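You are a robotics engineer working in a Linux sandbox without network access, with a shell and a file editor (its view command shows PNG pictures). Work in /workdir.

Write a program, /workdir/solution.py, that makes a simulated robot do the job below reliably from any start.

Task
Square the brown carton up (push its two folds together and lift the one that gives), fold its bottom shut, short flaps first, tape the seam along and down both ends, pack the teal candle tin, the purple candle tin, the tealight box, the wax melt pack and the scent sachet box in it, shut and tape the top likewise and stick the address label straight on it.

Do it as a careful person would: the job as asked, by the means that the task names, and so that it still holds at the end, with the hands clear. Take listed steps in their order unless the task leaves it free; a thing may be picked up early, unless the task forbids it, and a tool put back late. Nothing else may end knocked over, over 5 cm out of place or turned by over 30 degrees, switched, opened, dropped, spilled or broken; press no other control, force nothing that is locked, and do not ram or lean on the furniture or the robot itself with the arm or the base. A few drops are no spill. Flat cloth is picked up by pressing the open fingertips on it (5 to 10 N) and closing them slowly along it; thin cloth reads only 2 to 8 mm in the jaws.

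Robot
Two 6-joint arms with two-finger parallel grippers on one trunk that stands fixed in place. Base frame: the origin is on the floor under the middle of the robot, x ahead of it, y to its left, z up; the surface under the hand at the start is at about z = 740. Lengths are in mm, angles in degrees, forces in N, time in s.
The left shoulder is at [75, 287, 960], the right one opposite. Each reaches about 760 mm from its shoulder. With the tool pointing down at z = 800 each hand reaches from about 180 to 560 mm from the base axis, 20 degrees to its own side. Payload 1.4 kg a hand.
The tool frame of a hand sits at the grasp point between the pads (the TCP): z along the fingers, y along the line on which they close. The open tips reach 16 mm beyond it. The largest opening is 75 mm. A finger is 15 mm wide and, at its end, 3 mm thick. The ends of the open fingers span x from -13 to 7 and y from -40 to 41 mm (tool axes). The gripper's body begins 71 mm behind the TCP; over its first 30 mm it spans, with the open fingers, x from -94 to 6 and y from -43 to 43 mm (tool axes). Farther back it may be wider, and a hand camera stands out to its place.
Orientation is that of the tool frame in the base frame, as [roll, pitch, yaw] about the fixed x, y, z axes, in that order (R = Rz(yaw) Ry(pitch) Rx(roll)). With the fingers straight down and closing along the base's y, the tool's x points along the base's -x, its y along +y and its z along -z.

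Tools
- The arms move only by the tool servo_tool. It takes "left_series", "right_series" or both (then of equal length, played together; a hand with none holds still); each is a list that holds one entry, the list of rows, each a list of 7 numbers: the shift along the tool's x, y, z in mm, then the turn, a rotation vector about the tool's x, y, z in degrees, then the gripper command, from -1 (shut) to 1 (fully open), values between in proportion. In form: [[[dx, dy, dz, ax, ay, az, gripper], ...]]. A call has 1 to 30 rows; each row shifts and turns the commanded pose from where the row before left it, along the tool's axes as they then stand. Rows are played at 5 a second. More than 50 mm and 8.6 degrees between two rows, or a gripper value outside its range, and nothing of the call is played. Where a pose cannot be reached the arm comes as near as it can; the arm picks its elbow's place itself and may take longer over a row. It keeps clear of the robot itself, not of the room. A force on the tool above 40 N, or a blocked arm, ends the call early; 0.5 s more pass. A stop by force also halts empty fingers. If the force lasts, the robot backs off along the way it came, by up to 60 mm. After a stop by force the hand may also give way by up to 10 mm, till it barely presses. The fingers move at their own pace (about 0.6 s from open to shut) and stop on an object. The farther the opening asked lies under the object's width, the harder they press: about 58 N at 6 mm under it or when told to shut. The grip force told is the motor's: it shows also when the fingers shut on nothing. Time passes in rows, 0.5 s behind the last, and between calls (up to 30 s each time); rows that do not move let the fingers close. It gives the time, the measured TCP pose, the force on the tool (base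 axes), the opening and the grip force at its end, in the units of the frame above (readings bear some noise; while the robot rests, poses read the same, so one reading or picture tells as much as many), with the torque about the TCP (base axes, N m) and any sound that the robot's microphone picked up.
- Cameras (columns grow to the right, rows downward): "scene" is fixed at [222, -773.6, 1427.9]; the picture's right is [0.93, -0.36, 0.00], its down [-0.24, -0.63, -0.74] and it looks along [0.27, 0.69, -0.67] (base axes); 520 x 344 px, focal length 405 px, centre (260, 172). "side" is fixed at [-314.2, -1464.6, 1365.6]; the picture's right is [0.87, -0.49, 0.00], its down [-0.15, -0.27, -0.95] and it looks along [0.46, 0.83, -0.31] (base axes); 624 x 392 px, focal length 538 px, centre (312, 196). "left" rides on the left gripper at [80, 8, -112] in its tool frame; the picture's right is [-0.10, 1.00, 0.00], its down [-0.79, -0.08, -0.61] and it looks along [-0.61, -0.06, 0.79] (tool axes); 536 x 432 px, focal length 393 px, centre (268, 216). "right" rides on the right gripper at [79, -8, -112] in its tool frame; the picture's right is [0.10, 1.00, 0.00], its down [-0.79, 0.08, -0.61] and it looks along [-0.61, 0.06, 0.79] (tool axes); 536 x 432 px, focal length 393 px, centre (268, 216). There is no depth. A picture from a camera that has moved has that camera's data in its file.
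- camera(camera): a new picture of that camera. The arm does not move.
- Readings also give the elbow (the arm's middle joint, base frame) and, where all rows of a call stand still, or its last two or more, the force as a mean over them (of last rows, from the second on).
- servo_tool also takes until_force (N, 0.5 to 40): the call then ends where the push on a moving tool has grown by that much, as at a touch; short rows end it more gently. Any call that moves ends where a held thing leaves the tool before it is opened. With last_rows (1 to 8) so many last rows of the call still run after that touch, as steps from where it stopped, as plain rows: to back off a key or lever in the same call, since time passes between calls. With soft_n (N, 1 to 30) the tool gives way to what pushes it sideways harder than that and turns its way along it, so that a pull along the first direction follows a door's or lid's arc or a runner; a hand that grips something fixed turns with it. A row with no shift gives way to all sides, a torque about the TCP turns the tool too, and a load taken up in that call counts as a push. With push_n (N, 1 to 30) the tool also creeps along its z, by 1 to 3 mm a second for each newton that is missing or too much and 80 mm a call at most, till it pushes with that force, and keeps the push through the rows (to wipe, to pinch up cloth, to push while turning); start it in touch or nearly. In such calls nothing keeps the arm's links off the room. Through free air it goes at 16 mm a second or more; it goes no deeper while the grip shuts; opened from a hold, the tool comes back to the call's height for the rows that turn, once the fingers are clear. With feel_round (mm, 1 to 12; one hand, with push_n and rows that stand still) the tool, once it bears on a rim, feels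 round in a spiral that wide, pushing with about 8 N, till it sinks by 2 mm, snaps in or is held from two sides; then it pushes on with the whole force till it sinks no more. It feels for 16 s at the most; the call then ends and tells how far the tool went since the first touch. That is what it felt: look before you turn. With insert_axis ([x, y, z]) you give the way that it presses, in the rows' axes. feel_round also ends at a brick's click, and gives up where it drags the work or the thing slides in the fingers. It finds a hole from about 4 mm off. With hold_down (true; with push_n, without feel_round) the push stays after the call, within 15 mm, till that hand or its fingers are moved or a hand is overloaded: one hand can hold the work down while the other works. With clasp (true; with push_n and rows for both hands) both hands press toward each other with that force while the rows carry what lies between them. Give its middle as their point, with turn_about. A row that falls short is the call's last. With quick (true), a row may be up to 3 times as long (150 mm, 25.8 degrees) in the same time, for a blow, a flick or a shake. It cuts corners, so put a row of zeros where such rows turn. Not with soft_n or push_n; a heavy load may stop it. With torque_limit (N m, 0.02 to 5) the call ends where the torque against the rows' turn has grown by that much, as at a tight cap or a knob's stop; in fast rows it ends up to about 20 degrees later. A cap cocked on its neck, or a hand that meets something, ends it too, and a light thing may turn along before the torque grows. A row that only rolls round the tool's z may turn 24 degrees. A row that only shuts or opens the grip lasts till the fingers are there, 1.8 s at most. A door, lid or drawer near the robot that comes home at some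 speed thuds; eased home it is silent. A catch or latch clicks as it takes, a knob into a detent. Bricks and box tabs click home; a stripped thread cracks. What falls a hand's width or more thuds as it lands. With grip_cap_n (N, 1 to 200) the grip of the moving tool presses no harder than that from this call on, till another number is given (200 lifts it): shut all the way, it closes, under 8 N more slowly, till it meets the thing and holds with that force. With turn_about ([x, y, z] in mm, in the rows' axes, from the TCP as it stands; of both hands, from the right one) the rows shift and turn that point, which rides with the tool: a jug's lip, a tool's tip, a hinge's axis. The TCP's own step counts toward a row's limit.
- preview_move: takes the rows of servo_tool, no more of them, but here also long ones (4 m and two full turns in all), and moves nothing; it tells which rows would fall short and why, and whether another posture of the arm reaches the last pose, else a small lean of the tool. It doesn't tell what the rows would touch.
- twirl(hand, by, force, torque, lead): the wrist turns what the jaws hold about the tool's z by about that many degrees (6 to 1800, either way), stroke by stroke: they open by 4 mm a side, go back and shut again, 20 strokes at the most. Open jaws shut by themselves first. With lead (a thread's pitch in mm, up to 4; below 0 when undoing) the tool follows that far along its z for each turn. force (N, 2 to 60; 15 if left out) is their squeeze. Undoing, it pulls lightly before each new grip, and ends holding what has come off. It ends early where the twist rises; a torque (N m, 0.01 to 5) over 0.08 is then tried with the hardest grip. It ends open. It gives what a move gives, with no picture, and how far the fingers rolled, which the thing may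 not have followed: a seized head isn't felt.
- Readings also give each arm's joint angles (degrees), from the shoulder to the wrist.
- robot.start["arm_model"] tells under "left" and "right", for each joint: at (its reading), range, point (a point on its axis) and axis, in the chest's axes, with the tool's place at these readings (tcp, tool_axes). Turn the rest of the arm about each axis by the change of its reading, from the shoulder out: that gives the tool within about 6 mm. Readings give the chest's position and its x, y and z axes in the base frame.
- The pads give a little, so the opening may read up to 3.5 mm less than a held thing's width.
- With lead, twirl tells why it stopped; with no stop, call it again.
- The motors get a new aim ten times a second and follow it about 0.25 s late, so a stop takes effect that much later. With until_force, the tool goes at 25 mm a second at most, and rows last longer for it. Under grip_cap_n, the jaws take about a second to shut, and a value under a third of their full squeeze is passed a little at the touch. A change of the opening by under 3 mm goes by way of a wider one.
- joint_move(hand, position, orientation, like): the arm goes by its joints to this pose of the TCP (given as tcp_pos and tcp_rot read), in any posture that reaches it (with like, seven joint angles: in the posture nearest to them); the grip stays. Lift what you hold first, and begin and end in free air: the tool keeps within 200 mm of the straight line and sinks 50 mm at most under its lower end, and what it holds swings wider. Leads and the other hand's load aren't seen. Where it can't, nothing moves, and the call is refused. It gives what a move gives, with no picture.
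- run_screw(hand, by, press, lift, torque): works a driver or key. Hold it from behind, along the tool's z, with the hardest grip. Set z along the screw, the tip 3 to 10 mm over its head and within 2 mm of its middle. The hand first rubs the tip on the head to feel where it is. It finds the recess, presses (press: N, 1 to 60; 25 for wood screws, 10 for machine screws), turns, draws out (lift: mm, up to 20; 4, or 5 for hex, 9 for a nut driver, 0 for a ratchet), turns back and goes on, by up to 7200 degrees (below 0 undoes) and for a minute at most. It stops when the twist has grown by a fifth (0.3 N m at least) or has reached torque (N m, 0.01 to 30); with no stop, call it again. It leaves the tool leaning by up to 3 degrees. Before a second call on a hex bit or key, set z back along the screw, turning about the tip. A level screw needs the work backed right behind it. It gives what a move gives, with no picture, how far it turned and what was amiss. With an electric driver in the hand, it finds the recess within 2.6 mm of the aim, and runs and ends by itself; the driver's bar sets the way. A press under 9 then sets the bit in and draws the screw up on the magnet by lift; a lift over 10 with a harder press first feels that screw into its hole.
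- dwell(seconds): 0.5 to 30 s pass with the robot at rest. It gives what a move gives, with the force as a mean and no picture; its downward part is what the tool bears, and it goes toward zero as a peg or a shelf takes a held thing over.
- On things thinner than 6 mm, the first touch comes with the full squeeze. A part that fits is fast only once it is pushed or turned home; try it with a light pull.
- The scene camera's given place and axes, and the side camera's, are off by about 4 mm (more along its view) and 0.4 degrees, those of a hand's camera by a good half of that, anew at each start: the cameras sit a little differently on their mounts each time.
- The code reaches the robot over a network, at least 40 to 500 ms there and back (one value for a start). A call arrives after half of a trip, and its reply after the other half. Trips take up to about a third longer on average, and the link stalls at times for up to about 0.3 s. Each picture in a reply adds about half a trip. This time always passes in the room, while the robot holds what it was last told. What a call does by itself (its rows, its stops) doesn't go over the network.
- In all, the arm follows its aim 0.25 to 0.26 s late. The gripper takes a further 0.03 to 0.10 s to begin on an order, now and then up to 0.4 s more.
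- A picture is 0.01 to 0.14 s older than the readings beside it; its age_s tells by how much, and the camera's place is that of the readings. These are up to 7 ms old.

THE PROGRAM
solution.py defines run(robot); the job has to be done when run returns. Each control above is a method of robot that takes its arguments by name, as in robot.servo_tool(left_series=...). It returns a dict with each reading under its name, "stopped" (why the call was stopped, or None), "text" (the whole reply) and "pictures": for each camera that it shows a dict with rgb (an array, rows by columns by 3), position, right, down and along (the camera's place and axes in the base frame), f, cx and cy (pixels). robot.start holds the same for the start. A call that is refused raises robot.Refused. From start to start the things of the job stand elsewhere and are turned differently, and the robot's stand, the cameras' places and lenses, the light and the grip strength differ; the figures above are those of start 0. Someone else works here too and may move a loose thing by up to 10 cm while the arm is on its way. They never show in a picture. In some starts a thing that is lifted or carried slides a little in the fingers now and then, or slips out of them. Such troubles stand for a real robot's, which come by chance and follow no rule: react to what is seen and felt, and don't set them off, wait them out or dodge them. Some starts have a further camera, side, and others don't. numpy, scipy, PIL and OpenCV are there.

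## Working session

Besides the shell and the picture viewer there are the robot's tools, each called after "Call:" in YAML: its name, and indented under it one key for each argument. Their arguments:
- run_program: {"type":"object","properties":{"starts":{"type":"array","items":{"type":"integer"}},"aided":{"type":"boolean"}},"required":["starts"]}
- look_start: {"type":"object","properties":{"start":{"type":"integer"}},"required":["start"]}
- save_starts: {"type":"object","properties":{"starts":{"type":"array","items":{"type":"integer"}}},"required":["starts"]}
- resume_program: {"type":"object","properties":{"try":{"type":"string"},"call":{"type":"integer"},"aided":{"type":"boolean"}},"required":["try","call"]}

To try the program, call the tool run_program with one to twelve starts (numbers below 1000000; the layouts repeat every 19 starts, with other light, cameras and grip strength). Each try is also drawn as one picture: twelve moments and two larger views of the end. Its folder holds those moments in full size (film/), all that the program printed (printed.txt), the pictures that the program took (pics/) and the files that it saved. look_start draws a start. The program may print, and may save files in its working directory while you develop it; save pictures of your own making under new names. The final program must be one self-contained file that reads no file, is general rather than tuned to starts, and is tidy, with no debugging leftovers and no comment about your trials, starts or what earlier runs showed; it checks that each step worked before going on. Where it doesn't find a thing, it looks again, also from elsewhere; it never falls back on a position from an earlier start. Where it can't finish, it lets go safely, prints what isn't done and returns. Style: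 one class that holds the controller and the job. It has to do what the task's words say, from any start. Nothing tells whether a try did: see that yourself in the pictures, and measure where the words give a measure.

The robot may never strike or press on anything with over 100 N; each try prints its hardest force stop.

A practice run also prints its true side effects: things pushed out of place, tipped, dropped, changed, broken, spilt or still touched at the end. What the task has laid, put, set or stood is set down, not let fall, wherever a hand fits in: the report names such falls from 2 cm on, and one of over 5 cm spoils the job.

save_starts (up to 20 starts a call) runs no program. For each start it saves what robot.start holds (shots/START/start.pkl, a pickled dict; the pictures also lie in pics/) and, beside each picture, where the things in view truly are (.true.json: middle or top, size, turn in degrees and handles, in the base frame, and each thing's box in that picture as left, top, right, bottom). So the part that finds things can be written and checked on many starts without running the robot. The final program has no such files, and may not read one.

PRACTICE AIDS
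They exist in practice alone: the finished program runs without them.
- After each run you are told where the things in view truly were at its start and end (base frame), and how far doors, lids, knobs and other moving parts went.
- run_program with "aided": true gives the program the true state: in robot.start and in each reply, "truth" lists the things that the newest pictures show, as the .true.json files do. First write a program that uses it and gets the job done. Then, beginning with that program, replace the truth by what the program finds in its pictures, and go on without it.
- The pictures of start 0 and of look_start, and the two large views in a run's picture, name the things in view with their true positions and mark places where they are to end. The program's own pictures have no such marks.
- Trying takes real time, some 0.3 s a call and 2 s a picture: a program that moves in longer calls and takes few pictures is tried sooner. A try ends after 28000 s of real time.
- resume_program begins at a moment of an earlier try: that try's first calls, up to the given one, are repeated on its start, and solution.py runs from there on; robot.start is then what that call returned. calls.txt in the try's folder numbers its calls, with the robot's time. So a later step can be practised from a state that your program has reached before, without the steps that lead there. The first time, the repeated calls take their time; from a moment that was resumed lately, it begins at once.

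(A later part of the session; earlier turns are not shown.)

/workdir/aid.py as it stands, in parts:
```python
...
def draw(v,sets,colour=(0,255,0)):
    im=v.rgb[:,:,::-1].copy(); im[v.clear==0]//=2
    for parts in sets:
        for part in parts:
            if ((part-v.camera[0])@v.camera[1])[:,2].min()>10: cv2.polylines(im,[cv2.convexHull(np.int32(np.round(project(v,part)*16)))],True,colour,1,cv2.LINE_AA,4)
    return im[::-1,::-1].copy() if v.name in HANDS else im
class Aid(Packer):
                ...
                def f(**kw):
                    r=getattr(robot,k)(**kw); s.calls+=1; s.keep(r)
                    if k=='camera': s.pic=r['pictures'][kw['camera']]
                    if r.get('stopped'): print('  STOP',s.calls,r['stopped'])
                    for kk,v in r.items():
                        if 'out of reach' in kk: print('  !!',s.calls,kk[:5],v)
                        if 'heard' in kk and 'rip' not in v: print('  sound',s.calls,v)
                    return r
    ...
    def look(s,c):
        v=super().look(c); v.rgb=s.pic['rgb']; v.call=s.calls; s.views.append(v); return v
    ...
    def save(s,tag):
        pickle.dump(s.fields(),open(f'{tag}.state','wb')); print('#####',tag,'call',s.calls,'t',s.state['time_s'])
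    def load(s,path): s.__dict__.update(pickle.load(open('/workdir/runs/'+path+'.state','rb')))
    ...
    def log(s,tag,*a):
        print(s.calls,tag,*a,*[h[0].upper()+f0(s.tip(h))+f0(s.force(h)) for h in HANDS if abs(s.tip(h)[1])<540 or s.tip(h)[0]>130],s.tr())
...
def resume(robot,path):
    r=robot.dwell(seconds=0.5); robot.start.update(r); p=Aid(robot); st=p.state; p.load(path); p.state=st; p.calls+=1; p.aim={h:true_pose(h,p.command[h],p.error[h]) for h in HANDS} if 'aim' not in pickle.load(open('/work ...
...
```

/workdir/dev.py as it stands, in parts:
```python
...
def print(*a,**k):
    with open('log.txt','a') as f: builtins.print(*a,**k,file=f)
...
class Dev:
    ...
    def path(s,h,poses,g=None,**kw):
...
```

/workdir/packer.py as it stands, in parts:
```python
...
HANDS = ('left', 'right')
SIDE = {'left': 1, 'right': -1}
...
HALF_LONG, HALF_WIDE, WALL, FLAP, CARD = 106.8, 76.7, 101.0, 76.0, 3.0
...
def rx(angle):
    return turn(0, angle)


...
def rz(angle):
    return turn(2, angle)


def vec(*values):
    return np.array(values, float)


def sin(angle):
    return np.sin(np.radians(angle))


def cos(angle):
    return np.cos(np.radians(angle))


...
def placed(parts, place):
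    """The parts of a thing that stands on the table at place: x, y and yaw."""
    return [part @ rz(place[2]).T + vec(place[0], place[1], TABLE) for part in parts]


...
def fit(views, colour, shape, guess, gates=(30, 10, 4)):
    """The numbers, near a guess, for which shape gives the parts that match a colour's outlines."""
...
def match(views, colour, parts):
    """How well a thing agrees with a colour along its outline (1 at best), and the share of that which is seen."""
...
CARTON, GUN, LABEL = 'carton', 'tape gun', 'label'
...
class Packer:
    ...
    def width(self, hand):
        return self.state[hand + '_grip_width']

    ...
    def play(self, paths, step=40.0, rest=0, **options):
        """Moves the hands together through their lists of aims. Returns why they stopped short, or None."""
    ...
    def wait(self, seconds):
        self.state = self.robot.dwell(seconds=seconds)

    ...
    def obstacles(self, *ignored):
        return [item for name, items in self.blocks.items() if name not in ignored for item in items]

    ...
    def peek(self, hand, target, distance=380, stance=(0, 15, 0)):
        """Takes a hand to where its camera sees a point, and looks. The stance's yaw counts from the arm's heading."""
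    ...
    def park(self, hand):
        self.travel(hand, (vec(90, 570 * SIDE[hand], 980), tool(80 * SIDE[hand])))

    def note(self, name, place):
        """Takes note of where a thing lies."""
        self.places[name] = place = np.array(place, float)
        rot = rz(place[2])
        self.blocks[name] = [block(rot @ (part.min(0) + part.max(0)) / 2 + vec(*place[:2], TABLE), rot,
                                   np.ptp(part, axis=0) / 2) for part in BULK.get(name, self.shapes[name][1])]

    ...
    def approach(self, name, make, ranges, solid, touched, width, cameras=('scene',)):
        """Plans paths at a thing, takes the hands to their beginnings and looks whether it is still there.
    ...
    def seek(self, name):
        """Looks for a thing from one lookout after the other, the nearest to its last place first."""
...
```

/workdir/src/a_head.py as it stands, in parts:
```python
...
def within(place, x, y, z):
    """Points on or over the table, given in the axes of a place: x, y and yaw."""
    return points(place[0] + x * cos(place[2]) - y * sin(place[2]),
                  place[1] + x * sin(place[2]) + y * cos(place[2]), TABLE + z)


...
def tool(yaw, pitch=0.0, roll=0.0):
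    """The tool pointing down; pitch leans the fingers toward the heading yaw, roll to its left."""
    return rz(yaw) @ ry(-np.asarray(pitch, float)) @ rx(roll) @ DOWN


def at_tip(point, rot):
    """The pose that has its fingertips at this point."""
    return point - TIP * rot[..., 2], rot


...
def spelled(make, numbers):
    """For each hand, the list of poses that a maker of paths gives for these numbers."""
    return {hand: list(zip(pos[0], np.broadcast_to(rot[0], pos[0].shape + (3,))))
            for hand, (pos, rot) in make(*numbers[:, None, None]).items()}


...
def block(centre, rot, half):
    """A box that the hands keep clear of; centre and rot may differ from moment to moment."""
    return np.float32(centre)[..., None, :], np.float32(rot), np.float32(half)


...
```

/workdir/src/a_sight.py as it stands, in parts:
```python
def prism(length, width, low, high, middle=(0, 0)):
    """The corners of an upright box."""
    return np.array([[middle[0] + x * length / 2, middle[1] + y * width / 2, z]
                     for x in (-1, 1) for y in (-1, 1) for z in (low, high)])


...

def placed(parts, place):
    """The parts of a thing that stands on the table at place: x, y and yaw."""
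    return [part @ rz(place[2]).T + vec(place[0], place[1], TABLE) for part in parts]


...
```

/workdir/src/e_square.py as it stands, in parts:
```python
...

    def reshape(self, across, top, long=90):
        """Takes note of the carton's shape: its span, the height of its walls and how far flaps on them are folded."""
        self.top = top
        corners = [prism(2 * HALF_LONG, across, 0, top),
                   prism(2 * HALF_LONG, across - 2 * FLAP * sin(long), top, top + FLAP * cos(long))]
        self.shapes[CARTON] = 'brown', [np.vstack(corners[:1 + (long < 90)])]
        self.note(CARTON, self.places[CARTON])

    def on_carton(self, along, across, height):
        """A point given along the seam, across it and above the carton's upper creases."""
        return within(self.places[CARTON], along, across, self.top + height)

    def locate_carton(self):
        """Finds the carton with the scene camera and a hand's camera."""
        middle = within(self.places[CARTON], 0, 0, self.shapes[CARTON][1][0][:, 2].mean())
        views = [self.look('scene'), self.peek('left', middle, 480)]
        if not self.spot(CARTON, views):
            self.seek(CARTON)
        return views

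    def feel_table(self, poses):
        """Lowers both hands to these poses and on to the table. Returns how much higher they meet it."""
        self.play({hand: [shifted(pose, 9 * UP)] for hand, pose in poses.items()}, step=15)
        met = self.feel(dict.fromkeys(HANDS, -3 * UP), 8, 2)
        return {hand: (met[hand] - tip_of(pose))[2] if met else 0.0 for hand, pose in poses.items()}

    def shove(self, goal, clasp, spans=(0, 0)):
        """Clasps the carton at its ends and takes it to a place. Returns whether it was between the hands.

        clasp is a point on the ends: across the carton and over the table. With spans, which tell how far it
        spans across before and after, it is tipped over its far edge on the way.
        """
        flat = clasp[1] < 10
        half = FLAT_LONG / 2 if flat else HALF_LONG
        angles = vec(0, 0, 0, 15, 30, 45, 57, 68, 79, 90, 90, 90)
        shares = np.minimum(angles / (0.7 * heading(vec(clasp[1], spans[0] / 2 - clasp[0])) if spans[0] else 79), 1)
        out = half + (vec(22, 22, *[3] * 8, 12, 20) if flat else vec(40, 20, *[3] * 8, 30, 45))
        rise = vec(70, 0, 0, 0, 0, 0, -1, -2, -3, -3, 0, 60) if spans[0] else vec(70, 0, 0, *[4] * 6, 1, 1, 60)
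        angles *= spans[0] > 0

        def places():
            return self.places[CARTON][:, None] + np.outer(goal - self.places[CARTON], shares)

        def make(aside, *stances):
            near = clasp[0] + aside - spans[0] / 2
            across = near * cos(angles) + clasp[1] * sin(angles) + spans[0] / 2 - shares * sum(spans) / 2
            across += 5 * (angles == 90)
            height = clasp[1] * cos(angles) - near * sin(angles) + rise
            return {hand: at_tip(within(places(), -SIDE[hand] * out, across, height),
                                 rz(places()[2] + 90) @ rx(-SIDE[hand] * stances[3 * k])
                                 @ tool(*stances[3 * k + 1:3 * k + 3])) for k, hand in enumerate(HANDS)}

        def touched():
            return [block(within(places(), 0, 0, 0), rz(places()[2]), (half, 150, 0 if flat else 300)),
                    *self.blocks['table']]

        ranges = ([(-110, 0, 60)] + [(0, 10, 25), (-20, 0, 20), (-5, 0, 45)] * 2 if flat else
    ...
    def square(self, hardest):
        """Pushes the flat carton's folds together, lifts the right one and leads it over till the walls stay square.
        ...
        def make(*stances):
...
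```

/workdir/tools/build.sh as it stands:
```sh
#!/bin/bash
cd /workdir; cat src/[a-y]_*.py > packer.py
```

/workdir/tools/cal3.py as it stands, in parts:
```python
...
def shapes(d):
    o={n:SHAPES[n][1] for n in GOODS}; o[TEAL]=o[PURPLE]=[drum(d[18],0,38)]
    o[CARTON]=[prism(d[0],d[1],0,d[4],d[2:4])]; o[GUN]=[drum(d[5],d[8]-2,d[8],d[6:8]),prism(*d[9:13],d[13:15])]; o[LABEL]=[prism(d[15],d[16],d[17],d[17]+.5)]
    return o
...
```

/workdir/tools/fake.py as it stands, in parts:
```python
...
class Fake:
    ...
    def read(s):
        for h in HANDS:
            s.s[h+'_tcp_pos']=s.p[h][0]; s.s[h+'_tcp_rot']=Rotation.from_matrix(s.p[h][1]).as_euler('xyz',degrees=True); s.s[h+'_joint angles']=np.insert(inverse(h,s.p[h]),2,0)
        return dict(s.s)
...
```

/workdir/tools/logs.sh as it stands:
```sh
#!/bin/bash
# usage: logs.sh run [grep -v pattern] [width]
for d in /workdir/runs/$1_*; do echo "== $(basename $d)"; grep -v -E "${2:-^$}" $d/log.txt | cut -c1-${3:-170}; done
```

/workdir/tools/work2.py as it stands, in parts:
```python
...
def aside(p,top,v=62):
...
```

```bash
cd /workdir; tools/logs.sh 051 '^  File|^      ' 200 | head -40; echo; tools/logs.sh 045 '^  File|^      ' 200 | head -30; ls runs/051_start17 runs/051_start17/film; cat shots/17/pics/*scene.true.json | python3 -c "
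import json,sys
d=json.load(sys.stdin)
for t in (d if isinstance(d,list) else d.get('things',d)): print(json.dumps(t)[:420])"
```

```text
== 051_start17
148 plan shove 1.00 [-0. 40.  1. 10. 36. -6. 34.] 0.1s
151 spot carton (421 -143 -86) moved (4 -17 -1) 1.00 0.78 err (-7 8 -0)
151 plan shove 1.00 [ 0. 45.  2. -1. 37. -4. 34.] 0.2s
154 spot carton (421 -142 -85) moved (-0 1 0) 1.00 0.62 err (-7 8 -0)
154 levels (0.0 0.0) L(377 -1 846)(-3 0 0) R(399 -293 846)(2 -1 1) C(428 -150 742)y-85t0 kw=91 lw=89 rw=89
161 met (4.5 0.5) L(377 -42 776)(-2 9 6) R(397 -252 774)(1 -5 -0) C(429 -148 742)y-86t0 lw=83 rw=83
162 clasped -2.4 L(379 -43 777)(1 3 -0) R(396 -253 778)(0 -4 -1) C(428 -149 744)y-86t1 lw=82 rw=82
163 shoved -2.1 L(375 -59 908)(-4 6 3) R(489 -237 903)(-0 -5 1) C(404 -167 865)y-57t84 lw=73 rw=73
164 released L(349 -18 959)(0 0 -2) R(508 -273 962)(-4 1 -2) C(403 -167 866)y-54t90 lw=72 rw=72
True
164 end L(349 -18 959)(0 0 -2) R(508 -273 962)(-4 1 -2) C(403 -167 866)y-54t90 lw=72 rw=72
164 plan folding 0.31 [ 14. -17.  25. -18.  14.  21.  -4.  34. -11.] 0.9s
    why left slack 13@10 q[44. 50. 53. 62. 89. 23.]; solid 73 robot ball -1 moment 10; touched 3 1 ball -42 moment 10; gap 29@8
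    why right slack 11@0 q[ 9. 33. 51. 72. 97. -6.]; solid 91 robot ball -1 moment 0; touched 3 5 ball -13 moment 10; gap 29@8
167 spot carton FAILED
172 spot carton (459 -116 -53) moved (1 9 5) 0.63 1.31 err ?
172 plan folding 0.30 [ -1. -30.  25.  -5.  23.  37.   6.  17.  -3.] 1.1s
    why left slack 11@12 q[45. 46. 52. 60. 92. 14.]; solid 75 robot ball -1 moment 9; touched 4 1 ball -42 moment 10; gap 22@12
    why right slack 24@0 q[  4.  26.  66.  54.  74. -17.]; solid 95 robot ball -1 moment 0; touched 3 5 ball -15 moment 10; gap 22@12
175 spot carton (460 -121 -51) moved (1 -5 1) 0.63 0.77 err (-15 21 3)
194 held 40 L(429 -80 896)(-10 7 34) R(513 -186 871)(1 1 -0) C(403 -131 866)y-20t93 kbf=-4 kw=172 lw=8 rw=8
196 let go L(417 -64 956)(4 -4 2) R(508 -177 956)(-2 -2 -2) C(463 -204 886)y4t103 kw=140 lw=40 rw=40
196 plan folding 1.00 [  8.  -5.  34. -60. -61.  18.  20.  -4.   9.] 0.2s
199 spot carton FAILED
204 spot carton FAILED
209 spot carton FAILED
  sound 214 thud
215 spot carton FAILED
220 spot carton FAILED
225 spot carton FAILED
230 spot carton FAILED
235 spot carton FAILED
240 spot carton FAILED
Traceback (most recent call last):
packer.Failed: the carton is not to be found


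== 045_start17
148 plan shove 0.98 [  0.  43.  -4.   1.  36. -12.  28.] 0.2s
151 spot carton (421 -142 -85) moved (3 -17 -1) 1.00 0.78 err (-7 8 -0)
151 plan shove 0.98 [-0. 37.  1. -3. 36. -2. 30.] 0.2s
154 spot carton (421 -142 -85) moved (0 0 0) 0.95 0.67 err (-7 8 0)
154 levels (0.0 0.0) L(373 -0 847)(-3 1 1) R(397 -292 845)(-1 0 1) C(428 -150 742)y-85t0 kw=91 lw=89 rw=89
160 met (1.2 -1.8) L(376 -39 774)(-2 4 1) R(397 -250 775)(1 -4 -1) C(428 -148 742)y-85t0 lw=89 rw=89
161 clasped -2.5 L(376 -39 776)(1 2 -2) R(394 -249 779)(-2 -2 1) C(427 -149 744)y-86t1 lw=89 rw=89
162 shoved -0.9 L(386 -67 904)(-4 6 1) R(475 -260 904)(1 -4 0) C(403 -184 866)y-67t84 lw=87 rw=87
163 released L(367 -25 960)(0 -0 -2) R(492 -301 963)(-4 3 -2) C(399 -184 866)y-67t90 lw=86 rw=86
True
164 end L(367 -25 960)(0 -0 -2) R(492 -301 963)(-4 3 -2) C(399 -184 866)y-67t90 lw=86 rw=86
##### flip1 call 164 t 304.7
164 plan folding 0.26 [ -2. -58.  27.  12.  10.  35.  10.  12.  12.] 0.9s
    why left slack 9@12 q[49. 49. 48. 56. 98. -7.]; solid 74 robot ball -1 moment 8; touched 3 1 ball -42 moment 10; gap 21@12
    why right slack 32@0 q[ -5.  23.  74.  53.  67. -10.]; solid 96 robot ball -1 moment 0; touched 3 5 ball -13 moment 9; gap 21@12
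167 spot carton (465 -155 -65) moved (4 -7 0) 0.97 0.65 err (-7 4 2)
188 held 6 L(435 -80 876)(2 -6 5) R(502 -227 872)(-1 5 8) C(407 -195 866)y-69t90 fbf=4 kw=86 lbf=158 lw=94 rbf=145 rw=94
189 let go L(437 -86 955)(3 -4 1) R(499 -220 960)(-4 -0 -1) C(403 -190 866)y-68t90 kw=88 lbf=96 lw=92 rbf=88 rw=92
189 plan folding 0.52 [ 24.  35.  24. -44.   2.  21.  30.   2.   7.] 0.8s
192 spot carton (466 -153 -69) moved (1 2 -4) 0.98 0.80 err (-8 6 -1)
210 held 9 L(480 -123 928)(6 8 8) R(440 -136 923)(-8 -7 9) C(373 -233 866)y-46t90 fbf=20 kbf=23 ktf=9 kw=93 lbf=96 lw=87 rbf=88 rw=87
211 let go L(517 -111 983)(-3 3 -1) R(401 -151 983)(4 -0 1) C(378 -257 866)y-36t90 fbf=20 kbf=13 kw=93 lbf=96 lw=87 rbf=88 rw=87
##### shut call 211 t 392.4
217 spot tape gun (564 -658 12) moved (-2 3 0) 0.63 1.18 err (7 18 2)
[ 563.6 -657.8   12.3] -35.38903529133382
runs/051_start17:
calls.txt
film
film.png
log.txt
pics
printed.txt
solution.py
v151_scene.jpg
v154_scene.jpg
v167_scene.jpg
v169_right.jpg
v172_scene.jpg
v175_scene.jpg
v199_scene.jpg
v201_right.jpg
v204_scene.jpg
v206_right.jpg
v209_scene.jpg
v212_right.jpg
v215_scene.jpg
v217_left.jpg
v220_scene.jpg
v222_left.jpg
v225_scene.jpg
v227_left.jpg
v230_scene.jpg
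v232_right.jpg
v235_scene.jpg
v237_right.jpg
v240_scene.jpg

runs/051_start17/film:
00_278s.png
01_288s.png
02_305s.png
03_329s.png
04_359s.png
05_382s.png
06_408s.png
07_416s.png
08_444s.png
09_461s.png
10_469s.png
11_475s.png
{"name": "brown carton", "centre": [523.0, -275.0, 742.0], "size": [210.0, 101.0, 4.0], "yaw": -90.0, "tilt": 0, "foot_top_z": [740.0, 743.0]}
{"name": "candle tin", "centre": [574.0, -93.0, 759.0], "size": [54.0, 54.0, 38.0], "yaw": 18.0, "tilt": 0, "foot_top_z": [740.0, 778.0], "box": [240, 164, 258, 183]}
{"name": "brown carton inside", "top": [478.0, -275.0, 818.0], "size": [198.0, 138.0], "yaw": -90.0}
{"name": "candle tin", "centre": [519.0, 170.0, 759.0], "size": [54.0, 54.0, 38.0], "yaw": 50.0, "tilt": 0, "foot_top_z": [740.0, 778.0], "box": [207, 119, 218, 133]}
{"name": "tealight box", "centre": [378.0, 59.0, 758.0], "size": [82.0, 42.0, 36.0], "yaw": 87.0, "tilt": 0, "foot_top_z": [740.0, 776.0], "box": [168, 145, 183, 171]}
{"name": "wax melt pack", "centre": [459.0, -36.0, 752.0], "size": [90.0, 46.0, 24.0], "yaw": -107.0, "tilt": 0, "foot_top_z": [740.0, 764.0], "box": [201, 165, 217, 185]}
{"name": "scent sachet box", "centre": [629.0, 112.0, 751.0], "size": [60.0, 40.0, 22.0], "yaw": 145.0, "tilt": 0, "foot_top_z": [740.0, 762.0], "box": [235, 126, 255, 140]}
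{"name": "address label", "centre": [666.0, -40.0, 815.0], "size": [60.0, 100.0, 0.0], "yaw": -90.0, "tilt": 0, "foot_top_z": [814.0, 816.0], "box": [253, 134, 289, 153]}
{"name": "brown carton left bottom flap", "centre": [438.0, -245.0, 748.0], "handles": [[408.0, -269.0, 749.0]], "moves": "turns", "axis": [0.0, -1.0, 0.03], "pivot": [476.0, -245.0, 748.0], "now": 0.0, "shut_open": [90.0, 0.0], "box": [202, 201, 241, 244]}
{"name": "brown carton front bottom flap", "centre": [434.0, -275.0, 742.0], "handles": [[404.0, -241.0, 742.0]], "moves": "turns", "axis": [0.0, 1.0, 0.0], "pivot": [472.0, -275.0, 742.0], "now": 0.0, "shut_open": [90.0, 0.0], "box": [201, 209, 240, 262]}
{"name": "brown carton left wall", "centre": [523.0, -245.0, 748.0], "moves": "turns", "axis": [-1.0, 0.0, 0.0], "pivot": [523.0, -320.0, 749.0], "now": 2.0, "shut_open": [90.0, 0.0], "box": [227, 193, 273, 237]}
{"name": "brown carton back bottom flap", "centre": [434.0, -425.0, 751.0], "handles": [[404.0, -459.0, 751.0]], "moves": "turns", "axis": [0.0, -1.0, 0.0], "pivot": [472.0, -425.0, 751.0], "now": 0.0, "shut_open": [90.0, 0.0], "box": [214, 238, 266, 309]}
{"name": "brown carton left top flap", "centre": [608.0, -245.0, 748.0], "handles": [[638.0, -245.0, 748.0]], "moves": "turns", "axis": [0.0, 1.0, -0.03], "pivot": [570.0, -245.0, 748.0], "now": 0.0, "shut_open": [90.0, 0.0], "box": [256, 188, 298, 228]}
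{"name": "brown carton right bottom flap", "centre": [438.0, -455.0, 744.0], "handles": [[408.0, -431.0, 744.0]], "moves": "turns", "axis": [0.0, 1.0, -0.03], "pivot": [476.0, -455.0, 744.0], "now": -0.0, "shut_open": [90.0, 0.0]}
{"name": "brown carton back wall", "centre": [523.0, -425.0, 751.0], "moves": "turns", "axis": [-1.0, 0.0, 0.0], "pivot": [523.0, -530.0, 749.0], "now": 178.0, "shut_open": [90.0, 0.0], "box": [240, 228, 305, 301]}
{"name": "brown carton front top flap", "centre": [612.0, -275.0, 742.0], "handles": [[642.0, -275.0, 742.0]], "moves": "turns", "axis": [0.0, -1.0, 0.0], "pivot": [574.0, -275.0, 742.0], "now": 0.0, "shut_open": [90.0, 0.0], "box": [275, 188, 299, 228]}
```

View /workdir/start0/pics/000_scene.png

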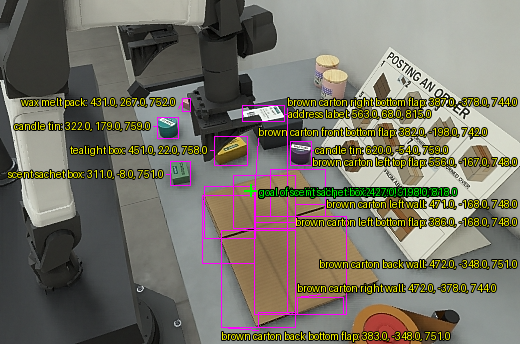

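```bash
cd /workdir; python3 - <<'E'
import re
s=open('src/e_square.py').read()
old=s[s.index("        def make(aside, *stances):\n            near = clasp[0]"):s.index("        def touched():\n            return [block(within(places()")]
new='''        def make(aside, *stances):
            paths = {}
            for k, hand in enumerate(HANDS):
                near, high = np.subtract(clasp, SIDE[hand] * vec(*askew) / 2)
                near = near + aside - spans[0] / 2
                across = near * cos(angles) + high * sin(angles) + spans[0] / 2 - shares * sum(spans) / 2
                tips = within(places(), -SIDE[hand] * out, across + 5 * (angles == 90),
                              high * cos(angles) - near * sin(angles) + rise)
                paths[hand] = at_tip(tips, rz(places()[2] + 90) @ rx(-SIDE[hand] * stances[3 * k])
                                     @ tool(*stances[3 * k + 1:3 * k + 3]))
            return paths

'''
s=s.replace(old,new)
s=s.replace("def shove(self, goal, clasp, spans=(0, 0)):","def shove(self, goal, clasp, spans=(0, 0), askew=(0, 0)):")
s=s.replace('''        spans across before and after, it is tipped over its far edge on the way.
''','''        spans across before and after, it is tipped over its far edge on the way. With the right hand's point
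        askew to the left one's, the clasp also bends the walls.
''')
old=s[s.index("    def locate_carton"):s.index("    def feel_table")]
new='''    def skew(self):
        """Finds the standing carton and tells by how much its ends are off square."""
        def shape(numbers):
            shear = np.array([[1, 0, 0], [sin(numbers[3]), cos(numbers[3]), 0], [0, 0, 1]])
            return placed([self.shapes[CARTON][1][0] @ shear], numbers)

        for hand in HANDS:
            self.park(hand)
        views = [self.look('scene'), self.peek('left', self.on_carton(0, 0, -50), 480, (-20, 35, 0))]
        fits = [fit(views, 'brown', shape, vec(*self.places[CARTON], skew)) for skew in (0, -12, 12, -24, 24)]
        marks = [match(views, 'brown', shape(numbers))[0] for numbers in fits]
        best = fits[np.argmax(marks)]
        self.log('skew', best.round(1), np.round(marks, 2), [f[3].round(1) for f in fits])
        for view in views: cv2.imwrite(f's{view.call:03d}_{view.name}.jpg', __import__('aid').draw(view, [shape(best)]))
        if max(marks) < 0.7:
            self.seek(CARTON)
            return 0.0
        self.note(CARTON, best[:3])
        return best[3]

'''
s=s.replace(old,new)
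open('src/e_square.py','w').write(s)
E
tools/build.sh; cat > solution.py <<'E'
import sys; sys.path.insert(0,'/workdir')
from aid import *
@main
def run(robot):
    p=resume(robot,'043_start17/squared'); p.work=vec(458,-125,-57.6)
    print(p.shove(p.work,(-35,35),(253,153),(0,24))); p.reshape(2*HALF_WIDE,177,0); p.log('end')
    p.skew(); p.save('flip1')
    for a in (-25,0,25,50,-50,50):
        print('askew',a,p.shove(p.work,(0,140),(0,0),(a,0))); p.skew()
E
```

```text
(no output)
```

Call:
resume_program:
  try: "043_start17"
  call: 147
  aided: true

```text
start 17: the program ran to its end; ended at 397 s after 61 calls; force stops 0; side effects: none; picture: runs/052_start17/film.png
truly, at the start (base frame, mm): brown carton middle [523.0, -275.0, 742.0], turned -90.0 degrees; candle tin middle [574.0, -93.0, 759.0], turned 18.0 degrees; brown carton inside top [478.0, -275.0, 818.0], turned -90.0 degrees; candle tin middle [519.0, 170.0, 759.0], turned 50.0 degrees; tealight box middle [378.0, 59.0, 758.0], turned 87.0 degrees; wax melt pack middle [459.0, -36.0, 752.0], turned -107.0 degrees; scent sachet box middle [629.0, 112.0, 751.0], turned 145.0 degrees; address label middle [666.0, -40.0, 815.0], turned -90.0 degrees; brown carton left bottom flap middle [438.0, -245.0, 748.0], turned to 0.0 degrees (shut 90.0, open 0.0); brown carton front bottom flap middle [434.0, -275.0, 742.0], turned to 0.0 degrees (shut 90.0, open 0.0); brown carton left wall middle [523.0, -245.0, 748.0], turned to 2.0 degrees (shut 90.0, open 0.0); brown carton back bottom flap middle [434.0, -425.0, 751.0], turned to 0.0 degrees (shut 90.0, open 0.0); brown carton left top flap middle [608.0, -245.0, 748.0], turned to 0.0 degrees (shut 90.0, open 0.0); brown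 carton right bottom flap middle [438.0, -455.0, 744.0], turned to -0.0 degrees (shut 90.0, open 0.0); brown carton back wall middle [523.0, -425.0, 751.0], turned to 178.0 degrees (shut 90.0, open 0.0); brown carton front top flap middle [612.0, -275.0, 742.0], turned to 0.0 degrees (shut 90.0, open 0.0)
truly, at the end (base frame, mm): brown carton middle [457.0, -152.0, 742.0], turned -57.0 degrees; candle tin middle [564.0, 274.0, 759.0], turned 19.0 degrees; candle tin middle [519.0, 170.0, 759.0], turned 50.0 degrees; tealight box middle [413.0, 164.0, 758.0], turned 160.0 degrees; wax melt pack middle [422.0, 262.0, 752.0], turned -14.0 degrees; scent sachet box middle [629.0, 112.0, 751.0], turned 145.0 degrees; address label middle [666.0, -40.0, 815.0], turned -90.0 degrees
truly, parts that move: brown carton left bottom flap turns from 90 (shut) to 0 (open) degrees: 0 at the start, 0 to 0 on the way, 0 at the end; brown carton front bottom flap turns from 90 (shut) to 0 (open) degrees: 0 at the start, 0 to 0.2 on the way, 0.2 at the end; brown carton left wall turns from 90 (shut) to 0 (open) degrees: 2 at the start, 2 to 108 on the way, 89.3 at the end; brown carton back bottom flap turns from 90 (shut) to 0 (open) degrees: 0 at the start, 0 to 0 on the way, 0 at the end; brown carton left top flap turns from 90 (shut) to 0 (open) degrees: 0 at the start, 0 to 0 on the way, 0 at the end; brown carton right bottom flap turns from 90 (shut) to 0 (open) degrees: -0 at the start, -0 to 0.4 on the way, 0.4 at the end; brown carton back wall turns from 90 (shut) to 0 (open) degrees: 178 at the start, 72 to 178 on the way, 90.7 at the end; brown carton front top flap turns from 90 (shut) to 0 (open) degrees: 0 at the start, 0 to 0.3 on the way, 0.3 at the end
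EXC
```

```bash
cd /workdir; tools/logs.sh 052 '^  File|^      |levels|plan shove 1|spot carton' 200 | sed 's/ L([^)]*)([^)]*)//; s/ R([^)]*)([^)]*)//; s/np.float64//g'
```

```text
== 052_start17
151 plan shove 0.95 [ 0. 40. -4. 10. 34.  2. 35.] 0.2s
160 met (1.4 -2.5) C(429 -150 742)y-85t0 lw=91 rw=91
161 clasped -3.6 C(427 -152 742)y-86t0 kw=83 lw=97 rw=97
162 shoved -9.1 C(455 -153 771)y-57t13 kw=72 lw=108 rw=108
163 released C(457 -152 742)y-57t0 kw=91 lw=89 rw=89
True
163 end C(457 -152 742)y-57t0 kw=91 lw=89 rw=89
168 skew [ 460.2 -142.6  -47.5    7.3] [0.1 0.1 0.2 0.1 0.2] [(4.7), (0.6), (6.7), (-12.9), (7.3)] C(457 -152 742)y-57t0 kw=91 
Traceback (most recent call last):
packer.Failed: the carton is not to be found
```

```bash
cd /workdir; cat > solution.py <<'E'
import sys; sys.path.insert(0,'/workdir')
from aid import *
@main
def run(robot):
    p=resume(robot,'043_start17/squared'); p.work=vec(458,-125,-57.6)
    print(p.shove(p.work,(-35,35),(253,153),(0,6))); p.reshape(2*HALF_WIDE,177,0); p.log('end')
    p.skew(); p.save('flip1')
    for a in (-25,0,15,-15,30):
        print('askew',a,p.shove(p.work,(0,140),(0,0),(a,0))); p.skew()
E
```

```text
(no output)
```

Call:
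resume_program:
  try: "043_start17"
  call: 147
  aided: true

```text
start 17: the program ran to its end; ended at 358 s after 38 calls; force stops 0; side effects: none; picture: runs/053_start17/film.png
truly, at the start (base frame, mm): brown carton middle [523.0, -275.0, 742.0], turned -90.0 degrees; candle tin middle [574.0, -93.0, 759.0], turned 18.0 degrees; brown carton inside top [478.0, -275.0, 818.0], turned -90.0 degrees; candle tin middle [519.0, 170.0, 759.0], turned 50.0 degrees; tealight box middle [378.0, 59.0, 758.0], turned 87.0 degrees; wax melt pack middle [459.0, -36.0, 752.0], turned -107.0 degrees; scent sachet box middle [629.0, 112.0, 751.0], turned 145.0 degrees; address label middle [666.0, -40.0, 815.0], turned -90.0 degrees; brown carton left bottom flap middle [438.0, -245.0, 748.0], turned to 0.0 degrees (shut 90.0, open 0.0); brown carton front bottom flap middle [434.0, -275.0, 742.0], turned to 0.0 degrees (shut 90.0, open 0.0); brown carton left wall middle [523.0, -245.0, 748.0], turned to 2.0 degrees (shut 90.0, open 0.0); brown carton back bottom flap middle [434.0, -425.0, 751.0], turned to 0.0 degrees (shut 90.0, open 0.0); brown carton left top flap middle [608.0, -245.0, 748.0], turned to 0.0 degrees (shut 90.0, open 0.0); brown carton right bottom flap middle [438.0, -455.0, 744.0], turned to -0.0 degrees (shut 90.0, open 0.0); brown carton back wall middle [523.0, -425.0, 751.0], turned to 178.0 degrees (shut 90.0, open 0.0); brown carton front top flap middle [612.0, -275.0, 742.0], turned to 0.0 degrees (shut 90.0, open 0.0)
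truly, at the end (base frame, mm): brown carton middle [408.0, -150.0, 866.0], turned -49.0 degrees; candle tin middle [564.0, 274.0, 759.0], turned 19.0 degrees; brown carton inside top [466.0, -99.0, 911.0], turned -49.0 degrees; tealight box middle [413.0, 164.0, 758.0], turned 160.0 degrees; wax melt pack middle [422.0, 262.0, 752.0], turned -14.0 degrees; address label middle [666.0, -40.0, 815.0], turned -90.0 degrees; brown carton left bottom flap middle [413.0, -49.0, 951.0], turned to 0.0 degrees (shut 90.0, open 0.0); brown carton left wall middle [413.0, -49.0, 866.0], turned to 63.3 degrees (shut 90.0, open 0.0); brown carton front bottom flap middle [408.0, -150.0, 955.0], turned to 0.2 degrees (shut 90.0, open 0.0); brown carton left top flap middle [413.0, -49.0, 782.0], turned to 0.0 degrees (shut 90.0, open 0.0); brown carton back bottom flap middle [556.0, -110.0, 955.0], turned to 0.0 degrees (shut 90.0, open 0.0); brown carton back wall middle [556.0, -110.0, 866.0], turned to 116.7 degrees (shut 90.0, open 0.0); brown carton front top flap middle [408.0, -150.0, 778.0], turned to 0.5 degrees (shut 90.0, open 0.0); brown carton right bottom flap middle [551.0, -211.0, 951.0], turned to 0.4 degrees (shut 90.0, open 0.0); brown carton back top flap middle [556.0, -110.0, 778.0], turned to 0.2 degrees (shut 90.0, open 0.0); brown carton right wall middle [552.0, -211.0, 866.0], turned to 63.3 degrees (shut 90.0, open 0.0)
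truly, parts that move: brown carton left bottom flap turns from 90 (shut) to 0 (open) degrees: 0 at the start, 0 to 0 on the way, 0 at the end; brown carton front bottom flap turns from 90 (shut) to 0 (open) degrees: 0 at the start, 0 to 0.2 on the way, 0.2 at the end; brown carton left wall turns from 90 (shut) to 0 (open) degrees: 2 at the start, 2 to 89.3 on the way, 63.3 at the end; brown carton back bottom flap turns from 90 (shut) to 0 (open) degrees: 0 at the start, 0 to 0 on the way, 0 at the end; brown carton left top flap turns from 90 (shut) to 0 (open) degrees: 0 at the start, 0 to 0 on the way, 0 at the end; brown carton right bottom flap turns from 90 (shut) to 0 (open) degrees: -0 at the start, -0 to 0.4 on the way, 0.4 at the end; brown carton back wall turns from 90 (shut) to 0 (open) degrees: 178 at the start, 90.7 to 178 on the way, 116.7 at the end; brown carton front top flap turns from 90 (shut) to 0 (open) degrees: 0 at the start, 0 to 0.5 on the way, 0.5 at the end
EXC
```

```bash
cd /workdir; cat > tools/l.sh <<'E'
#!/bin/bash
# usage: l.sh run [more grep -v] [width]: logs without hand positions
tools/logs.sh $1 "^  File|^      |^    [~^]|^\$|levels|plan shove 1${2:+|$2}" 400 | sed -E 's/ [LR]\([^)]*\)\([^)]*\)//g; s/np.float64//g' | cut -c1-${3:-170}
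E
chmod +x tools/l.sh; tools/l.sh 053 'plan shove 0.[6-9]'
```

```text
== 053_start17
151 spot carton (421 -143 -86) moved (4 -17 -1) 1.00 0.75 err (-7 8 -0)
154 spot carton (421 -142 -85) moved (-0 1 0) 1.00 0.58 err (-7 8 -0)
160 met (4.0 2.7) C(428 -149 742)y-85t0 lw=86 rw=86
161 clasped -0.8 C(427 -152 744)y-86t1 lw=85 rw=85
162 shoved 1.3 C(402 -164 869)y-61t90 lw=83 rw=83
163 released C(402 -165 866)y-60t90 lw=83 rw=83
True
163 end C(402 -165 866)y-60t90 lw=83 rw=83
168 skew [ 466.2 -128.8  -60.4    4.5] [0.9 0.9 0.9 0.9 0.9] [(4.5), (4.5), (4.6), (4.4), (4.6)] C(402 -165 866)y-60t90 kw=97 lw=83 rw=83
##### flip1 call 168 t 320.6
171 spot carton (465 -132 -60) moved (-1 -3 1) 0.79 0.57 err (-7 2 0)
177 met (3.9 -2.1) C(403 -167 866)y-59t90 kw=101 lw=79 rw=79
178 clasped -13.1 C(405 -158 866)y-54t90 kw=113 lw=67 rw=67
179 shoved -18.7 C(408 -150 866)y-49t90 kw=117 lw=63 rw=63
180 released C(408 -150 866)y-49t90 kw=117 lw=63 rw=63
askew -25 True
185 skew [ 479.1 -123.6  -47.4   26. ] [0.9 0.9 0.9 0.9 0.9] [(26.1), (26.1), (26.2), (26.0), (26.2)] C(408 -150 866)y-49t90 kw=117 lw=63 rw=63
185 plan shove -5.00 [-0. 39.  0.  0. 33. -6. 23.] 0.1s
    why left slack 36@2 q[ 38.  20. 114.   7.  84.  82.]; solid 96 robot ball -1 moment 9; touched 18 0 ball -41 moment 2; gap nan@0
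    why right slack -99@0 q[ -2.  nan  nan  nan  53. -33.]; gap nan@0
Traceback (most recent call last):
packer.Failed: there is no room for the hands at the carton
```

```bash
cd /workdir; cat > solution.py <<'E'
import sys; sys.path.insert(0,'/workdir')
from aid import *
@main
def run(robot):
    p=resume(robot,'053_start17/flip1')
    p.work=vec(440,-135,-60)
    for a in (-12,12,24,36,0):
        print('askew',a,p.shove(p.work,(0,100),(0,0),(a,0))); p.skew()
E
```

```text
(no output)
```

Call:
resume_program:
  try: "053_start17"
  call: 168
  aided: true

```text
start 17: the program ran to its end; ended at 360 s after 18 calls; force stops 0; side effects: none; picture: runs/054_start17/film.png
truly, at the start (base frame, mm): brown carton middle [523.0, -275.0, 742.0], turned -90.0 degrees; candle tin middle [574.0, -93.0, 759.0], turned 18.0 degrees; brown carton inside top [478.0, -275.0, 818.0], turned -90.0 degrees; candle tin middle [519.0, 170.0, 759.0], turned 50.0 degrees; tealight box middle [378.0, 59.0, 758.0], turned 87.0 degrees; wax melt pack middle [459.0, -36.0, 752.0], turned -107.0 degrees; scent sachet box middle [629.0, 112.0, 751.0], turned 145.0 degrees; address label middle [666.0, -40.0, 815.0], turned -90.0 degrees; brown carton left bottom flap middle [438.0, -245.0, 748.0], turned to 0.0 degrees (shut 90.0, open 0.0); brown carton front bottom flap middle [434.0, -275.0, 742.0], turned to 0.0 degrees (shut 90.0, open 0.0); brown carton left wall middle [523.0, -245.0, 748.0], turned to 2.0 degrees (shut 90.0, open 0.0); brown carton back bottom flap middle [434.0, -425.0, 751.0], turned to 0.0 degrees (shut 90.0, open 0.0); brown carton left top flap middle [608.0, -245.0, 748.0], turned to 0.0 degrees (shut 90.0, open 0.0);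 brown carton right bottom flap middle [438.0, -455.0, 744.0], turned to -0.0 degrees (shut 90.0, open 0.0); brown carton back wall middle [523.0, -425.0, 751.0], turned to 178.0 degrees (shut 90.0, open 0.0); brown carton front top flap middle [612.0, -275.0, 742.0], turned to 0.0 degrees (shut 90.0, open 0.0)
truly, at the end (base frame, mm): brown carton middle [402.0, -156.0, 866.0], turned -48.0 degrees; candle tin middle [564.0, 274.0, 759.0], turned 19.0 degrees; brown carton inside top [459.0, -104.0, 911.0], turned -48.0 degrees; tealight box middle [413.0, 164.0, 758.0], turned 160.0 degrees; wax melt pack middle [422.0, 262.0, 752.0], turned -14.0 degrees; address label middle [666.0, -40.0, 815.0], turned -90.0 degrees; brown carton left bottom flap middle [404.0, -55.0, 951.0], turned to 0.0 degrees (shut 90.0, open 0.0); brown carton left wall middle [404.0, -55.0, 866.0], turned to 63.6 degrees (shut 90.0, open 0.0); brown carton front bottom flap middle [402.0, -156.0, 955.0], turned to 0.2 degrees (shut 90.0, open 0.0); brown carton left top flap middle [404.0, -55.0, 782.0], turned to 0.0 degrees (shut 90.0, open 0.0); brown carton back bottom flap middle [549.0, -112.0, 955.0], turned to 0.0 degrees (shut 90.0, open 0.0); brown carton back wall middle [549.0, -112.0, 866.0], turned to 116.4 degrees (shut 90.0, open 0.0); brown carton front top flap middle [402.0, -156.0, 778.0], turned to 0.5 degrees (shut 90.0, open 0.0); brown carton right bottom flap middle [546.0, -214.0, 951.0], turned to 0.4 degrees (shut 90.0, open 0.0); brown carton back top flap middle [549.0, -112.0, 778.0], turned to 0.2 degrees (shut 90.0, open 0.0); brown carton right wall middle [547.0, -214.0, 866.0], turned to 63.6 degrees (shut 90.0, open 0.0)
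truly, parts that move: brown carton left bottom flap turns from 90 (shut) to 0 (open) degrees: 0 at the start, 0 to 0 on the way, 0 at the end; brown carton front bottom flap turns from 90 (shut) to 0 (open) degrees: 0 at the start, 0 to 0.2 on the way, 0.2 at the end; brown carton left wall turns from 90 (shut) to 0 (open) degrees: 2 at the start, 2 to 89.3 on the way, 63.6 at the end; brown carton back bottom flap turns from 90 (shut) to 0 (open) degrees: 0 at the start, 0 to 0 on the way, 0 at the end; brown carton left top flap turns from 90 (shut) to 0 (open) degrees: 0 at the start, 0 to 0 on the way, 0 at the end; brown carton right bottom flap turns from 90 (shut) to 0 (open) degrees: -0 at the start, -0 to 0.4 on the way, 0.4 at the end; brown carton back wall turns from 90 (shut) to 0 (open) degrees: 178 at the start, 90.7 to 178 on the way, 116.4 at the end; brown carton front top flap turns from 90 (shut) to 0 (open) degrees: 0 at the start, 0 to 0.5 on the way, 0.5 at the end
EXC
```

```bash
cd /workdir; tools/l.sh 054 'plan shove 0.[6-9]|spot'
```

```text
== 054_start17
178 met (2.8 -0.3) C(405 -170 866)y-59t90 kw=99 lw=81 rw=81
179 clasped -11.1 C(404 -161 866)y-52t90 kw=111 lw=69 rw=69
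180 shoved -17.5 C(402 -156 866)y-48t90 kw=116 lw=64 rw=64
181 released C(402 -156 866)y-48t90 kw=116 lw=64 rw=64
askew -12 True
186 skew [ 470.7 -129.5  -46.6   24.9] [0.9 0.9 0.9 0.9 0.9] [(24.9), (24.8), (24.9), (24.8), (25.0)] C(402 -156 866)y-48t90 kw=116 lw=64 rw=64
186 plan shove -5.01 [-0. 39. -1. -1. 33. -2. 20.] 0.1s
    why left slack 34@2 q[ 40.  25. 118.  -2.  85.  84.]; solid 92 robot ball -1 moment 9; touched 18 0 ball -41 moment 3; gap nan@0
    why right slack -99@0 q[ -2.  nan  nan  nan  53. -41.]; gap nan@0
Traceback (most recent call last):
packer.Failed: there is no room for the hands at the carton
```

```bash
cd /workdir; python3 - <<'E'
s=open('src/e_square.py').read()
old=s[s.index("    def reshape"):s.index("    def on_carton")]
new='''    def reshape(self, across, top, long=90, skew=0):
        """Takes note of the carton's shape: its span, the height of its walls and how far flaps on them are folded."""
        self.top = top
        self.shapes[CARTON] = 'brown', [carton(across, top, long, skew)]
        self.note(CARTON, self.places[CARTON])

'''
s=s.replace(old,new)
old=s[s.index("    def skew(self)"):s.index("    def feel_table")]
new='''    def skew(self):
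        """Finds the carton that stands with its flaps up, and tells by how much its ends are off square."""
        def shape(numbers):
            return placed([carton(2 * HALF_WIDE, self.top, 0, numbers[3])], numbers)

        for hand in HANDS:
            self.park(hand)
        views = [self.look('scene'), self.peek('left', self.on_carton(0, 0, -50), 480, (-20, 35, 0))]
        fits = [fit(views, 'brown', shape, vec(*self.places[CARTON], skew)) for skew in (0, -20, 20)]
        marks = [match(views, 'brown', shape(numbers))[0] for numbers in fits]
        best = fits[np.argmax(marks)]
        self.log('skew', best.round(1), np.round(marks, 2), [f[3].round(1) for f in fits])
        for view in views: cv2.imwrite(f's{view.call:03d}_{view.name}.jpg', __import__('aid').draw(view, [shape(best)]))
        if max(marks) < 0.7:
            self.seek(CARTON)
            return 0.0
        self.places[CARTON] = best[:3]
        self.reshape(2 * HALF_WIDE, self.top, 0, best[3])
        return best[3]

    def true_up(self, skew):
        """Takes the standing carton by its short flaps to the place of work, and its walls to where they stay square."""
        skews = np.concatenate([[skew], np.linspace(skew, -58 if skew > 4 else 0, 7), [0, 0, 0]])
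        skews[8] = skews[7] / 2
        shares = np.clip(np.linspace(-0.25, 2.25, 11), 0, 1)
        heights = vec(115, 54, *[58] * 7, 54, 115)

        def make(share, aside, *pitches):
            places = self.places[CARTON][:, None] + np.outer(self.work - self.places[CARTON], shares)
            yaws = places[2] + share * np.minimum(skews, 0) * (skew > 0)
            ends = yaws + 90 - skews
            return {hand: (within((*places[:2], yaws), -SIDE[hand] * HALF_LONG, 0, self.top + heights)
                           + aside[..., None] * rz(ends)[..., 0], tool(ends, pitch))
                    for hand, pitch in zip(HANDS, pitches)}

        paths = spelled(make, self.approach(CARTON, make, [(0, 0.6, 1), (-30, 0, 10)] + [(-10, 10, 50)] * 2,
                                            lambda: self.obstacles(CARTON), lambda: [], 56))
        self.play({hand: path[1:2] for hand, path in paths.items()}, step=15)
        self.grip = dict.fromkeys(HANDS, 0.0)
        self.play({hand: path[1:2] for hand, path in paths.items()}, rest=4, grip_cap_n=25)
        self.log('pinched', self.width('left'), self.width('right'))
        self.play({hand: path[2:8] for hand, path in paths.items()}, step=15)
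        self.log('bent')
        self.wait(2)
        self.play({hand: path[8:10] for hand, path in paths.items()}, step=15)
        self.log('back')
        self.grip = dict.fromkeys(HANDS, 56.0)
        self.play({hand: path[9:10] for hand, path in paths.items()}, rest=2)
        self.play({hand: path[10:] for hand, path in paths.items()}, step=20)
        self.places[CARTON] = self.work
        self.reshape(2 * HALF_WIDE, self.top, 0)

'''
s=s.replace(old,new)
open('src/e_square.py','w').write(s)
s=open('src/a_sight.py').read()
s=s.replace('''def placed(parts, place):''','''def carton(across, top, long, skew):
    """The corners of the squared carton, with the long flaps on its walls folded in by an angle and its ends skew."""
    corners = prism(2 * HALF_LONG, across, 0, top)
    if long < 90:
        corners = np.vstack([corners, prism(2 * HALF_LONG, across - 2 * FLAP * sin(long), top, top + FLAP * cos(long))])
    return corners @ np.array([[1, 0, 0], [sin(skew), cos(skew), 0], [0, 0, 1]])


def placed(parts, place):''')
open('src/a_sight.py','w').write(s)
E
tools/build.sh; cat > solution.py <<'E'
import sys; sys.path.insert(0,'/workdir')
from aid import *
@main
def run(robot):
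    p=resume(robot,'053_start17/flip1')
    p.work=vec(458,-125,-57.6)
    print(p.shove(vec(440,-135,-60),(0,100),(0,0),(-12,0)))
    for a in range(2):
        s=p.skew(); p.true_up(s); p.log('end')
    p.skew(); p.save('true')
E
```

```text
(no output)
```

Call:
resume_program:
  try: "053_start17"
  call: 168
  aided: true

```text
start 17: the program ran to its end; ended at 360 s after 18 calls; force stops 0; side effects: none; picture: runs/055_start17/film.png
truly, at the start (base frame, mm): brown carton middle [523.0, -275.0, 742.0], turned -90.0 degrees; candle tin middle [574.0, -93.0, 759.0], turned 18.0 degrees; brown carton inside top [478.0, -275.0, 818.0], turned -90.0 degrees; candle tin middle [519.0, 170.0, 759.0], turned 50.0 degrees; tealight box middle [378.0, 59.0, 758.0], turned 87.0 degrees; wax melt pack middle [459.0, -36.0, 752.0], turned -107.0 degrees; scent sachet box middle [629.0, 112.0, 751.0], turned 145.0 degrees; address label middle [666.0, -40.0, 815.0], turned -90.0 degrees; brown carton left bottom flap middle [438.0, -245.0, 748.0], turned to 0.0 degrees (shut 90.0, open 0.0); brown carton front bottom flap middle [434.0, -275.0, 742.0], turned to 0.0 degrees (shut 90.0, open 0.0); brown carton left wall middle [523.0, -245.0, 748.0], turned to 2.0 degrees (shut 90.0, open 0.0); brown carton back bottom flap middle [434.0, -425.0, 751.0], turned to 0.0 degrees (shut 90.0, open 0.0); brown carton left top flap middle [608.0, -245.0, 748.0], turned to 0.0 degrees (shut 90.0, open 0.0); brown carton right bottom flap middle [438.0, -455.0, 744.0], turned to -0.0 degrees (shut 90.0, open 0.0); brown carton back wall middle [523.0, -425.0, 751.0], turned to 178.0 degrees (shut 90.0, open 0.0); brown carton front top flap middle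 [612.0, -275.0, 742.0], turned to 0.0 degrees (shut 90.0, open 0.0)
truly, at the end (base frame, mm): brown carton middle [398.0, -158.0, 866.0], turned -47.0 degrees; candle tin middle [564.0, 274.0, 759.0], turned 19.0 degrees; tealight box middle [413.0, 164.0, 758.0], turned 160.0 degrees; wax melt pack middle [422.0, 262.0, 752.0], turned -14.0 degrees; address label middle [666.0, -40.0, 815.0], turned -90.0 degrees; brown carton left bottom flap middle [399.0, -56.0, 951.0], turned to 0.0 degrees (shut 90.0, open 0.0); brown carton left wall middle [399.0, -56.0, 866.0], turned to 63.5 degrees (shut 90.0, open 0.0); brown carton front bottom flap middle [398.0, -158.0, 955.0], turned to 0.2 degrees (shut 90.0, open 0.0); brown carton left top flap middle [399.0, -56.0, 782.0], turned to 0.0 degrees (shut 90.0, open 0.0); brown carton back bottom flap middle [545.0, -113.0, 955.0], turned to 0.0 degrees (shut 90.0, open 0.0); brown carton back wall middle [545.0, -113.0, 866.0], turned to 116.5 degrees (shut 90.0, open 0.0); brown carton front top flap middle [398.0, -157.0, 778.0], turned to 0.5 degrees (shut 90.0, open 0.0); brown carton right bottom flap middle [543.0, -214.0, 951.0], turned to 0.4 degrees (shut 90.0, open 0.0); brown carton back top flap middle [544.0, -113.0, 778.0], turned to 0.2 degrees (shut 90.0, open 0.0); brown carton right wall middle [543.0, -214.0, 866.0], turned to 63.5 degrees (shut 90.0, open 0.0)
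truly, parts that move: brown carton left bottom flap turns from 90 (shut) to 0 (open) degrees: 0 at the start, 0 to 0 on the way, 0 at the end; brown carton front bottom flap turns from 90 (shut) to 0 (open) degrees: 0 at the start, 0 to 0.2 on the way, 0.2 at the end; brown carton left wall turns from 90 (shut) to 0 (open) degrees: 2 at the start, 2 to 83.3 on the way, 63.5 at the end; brown carton back bottom flap turns from 90 (shut) to 0 (open) degrees: 0 at the start, 0 to 0 on the way, 0 at the end; brown carton left top flap turns from 90 (shut) to 0 (open) degrees: 0 at the start, 0 to 0 on the way, 0 at the end; brown carton right bottom flap turns from 90 (shut) to 0 (open) degrees: -0 at the start, -0 to 0.4 on the way, 0.4 at the end; brown carton back wall turns from 90 (shut) to 0 (open) degrees: 178 at the start, 96.7 to 178 on the way, 116.5 at the end; brown carton front top flap turns from 90 (shut) to 0 (open) degrees: 0 at the start, 0 to 0.5 on the way, 0.5 at the end
EXC
```

```bash
cd /workdir; tools/l.sh 055 'plan shove 0.[6-9]'
```

```text
== 055_start17
172 spot carton (465 -131 -60) moved (-1 -3 0) 0.77 0.58 err (-8 3 -0)
178 met (2.8 -0.4) C(404 -170 866)y-59t90 kw=99 lw=81 rw=81
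179 clasped -11.5 C(401 -162 866)y-52t90 kw=112 lw=68 rw=68
180 shoved -17.9 C(398 -158 866)y-47t90 kw=117 lw=63 rw=63
181 released C(398 -158 866)y-47t90 kw=116 lw=64 rw=64
True
186 skew [ 467.  -128.1  -45.7   24.7] [0.9 0.8 0.9] [(24.7), (23.8), (24.0)] C(398 -158 866)y-47t90 kw=116 lw=64 rw=64
186 plan true_up -5.00 [ 1. -1. 13. 32.] 0.1s
    why left slack -99@0 q[ 46.  nan  nan  nan 102.  65.]; gap nan@0
    why right slack 13@0 q[10. 32. 54. 62. 85. -8.]; solid 91 robot ball -1 moment 0; gap nan@0
Traceback (most recent call last):
packer.Failed: there is no room for the hands at the carton
```

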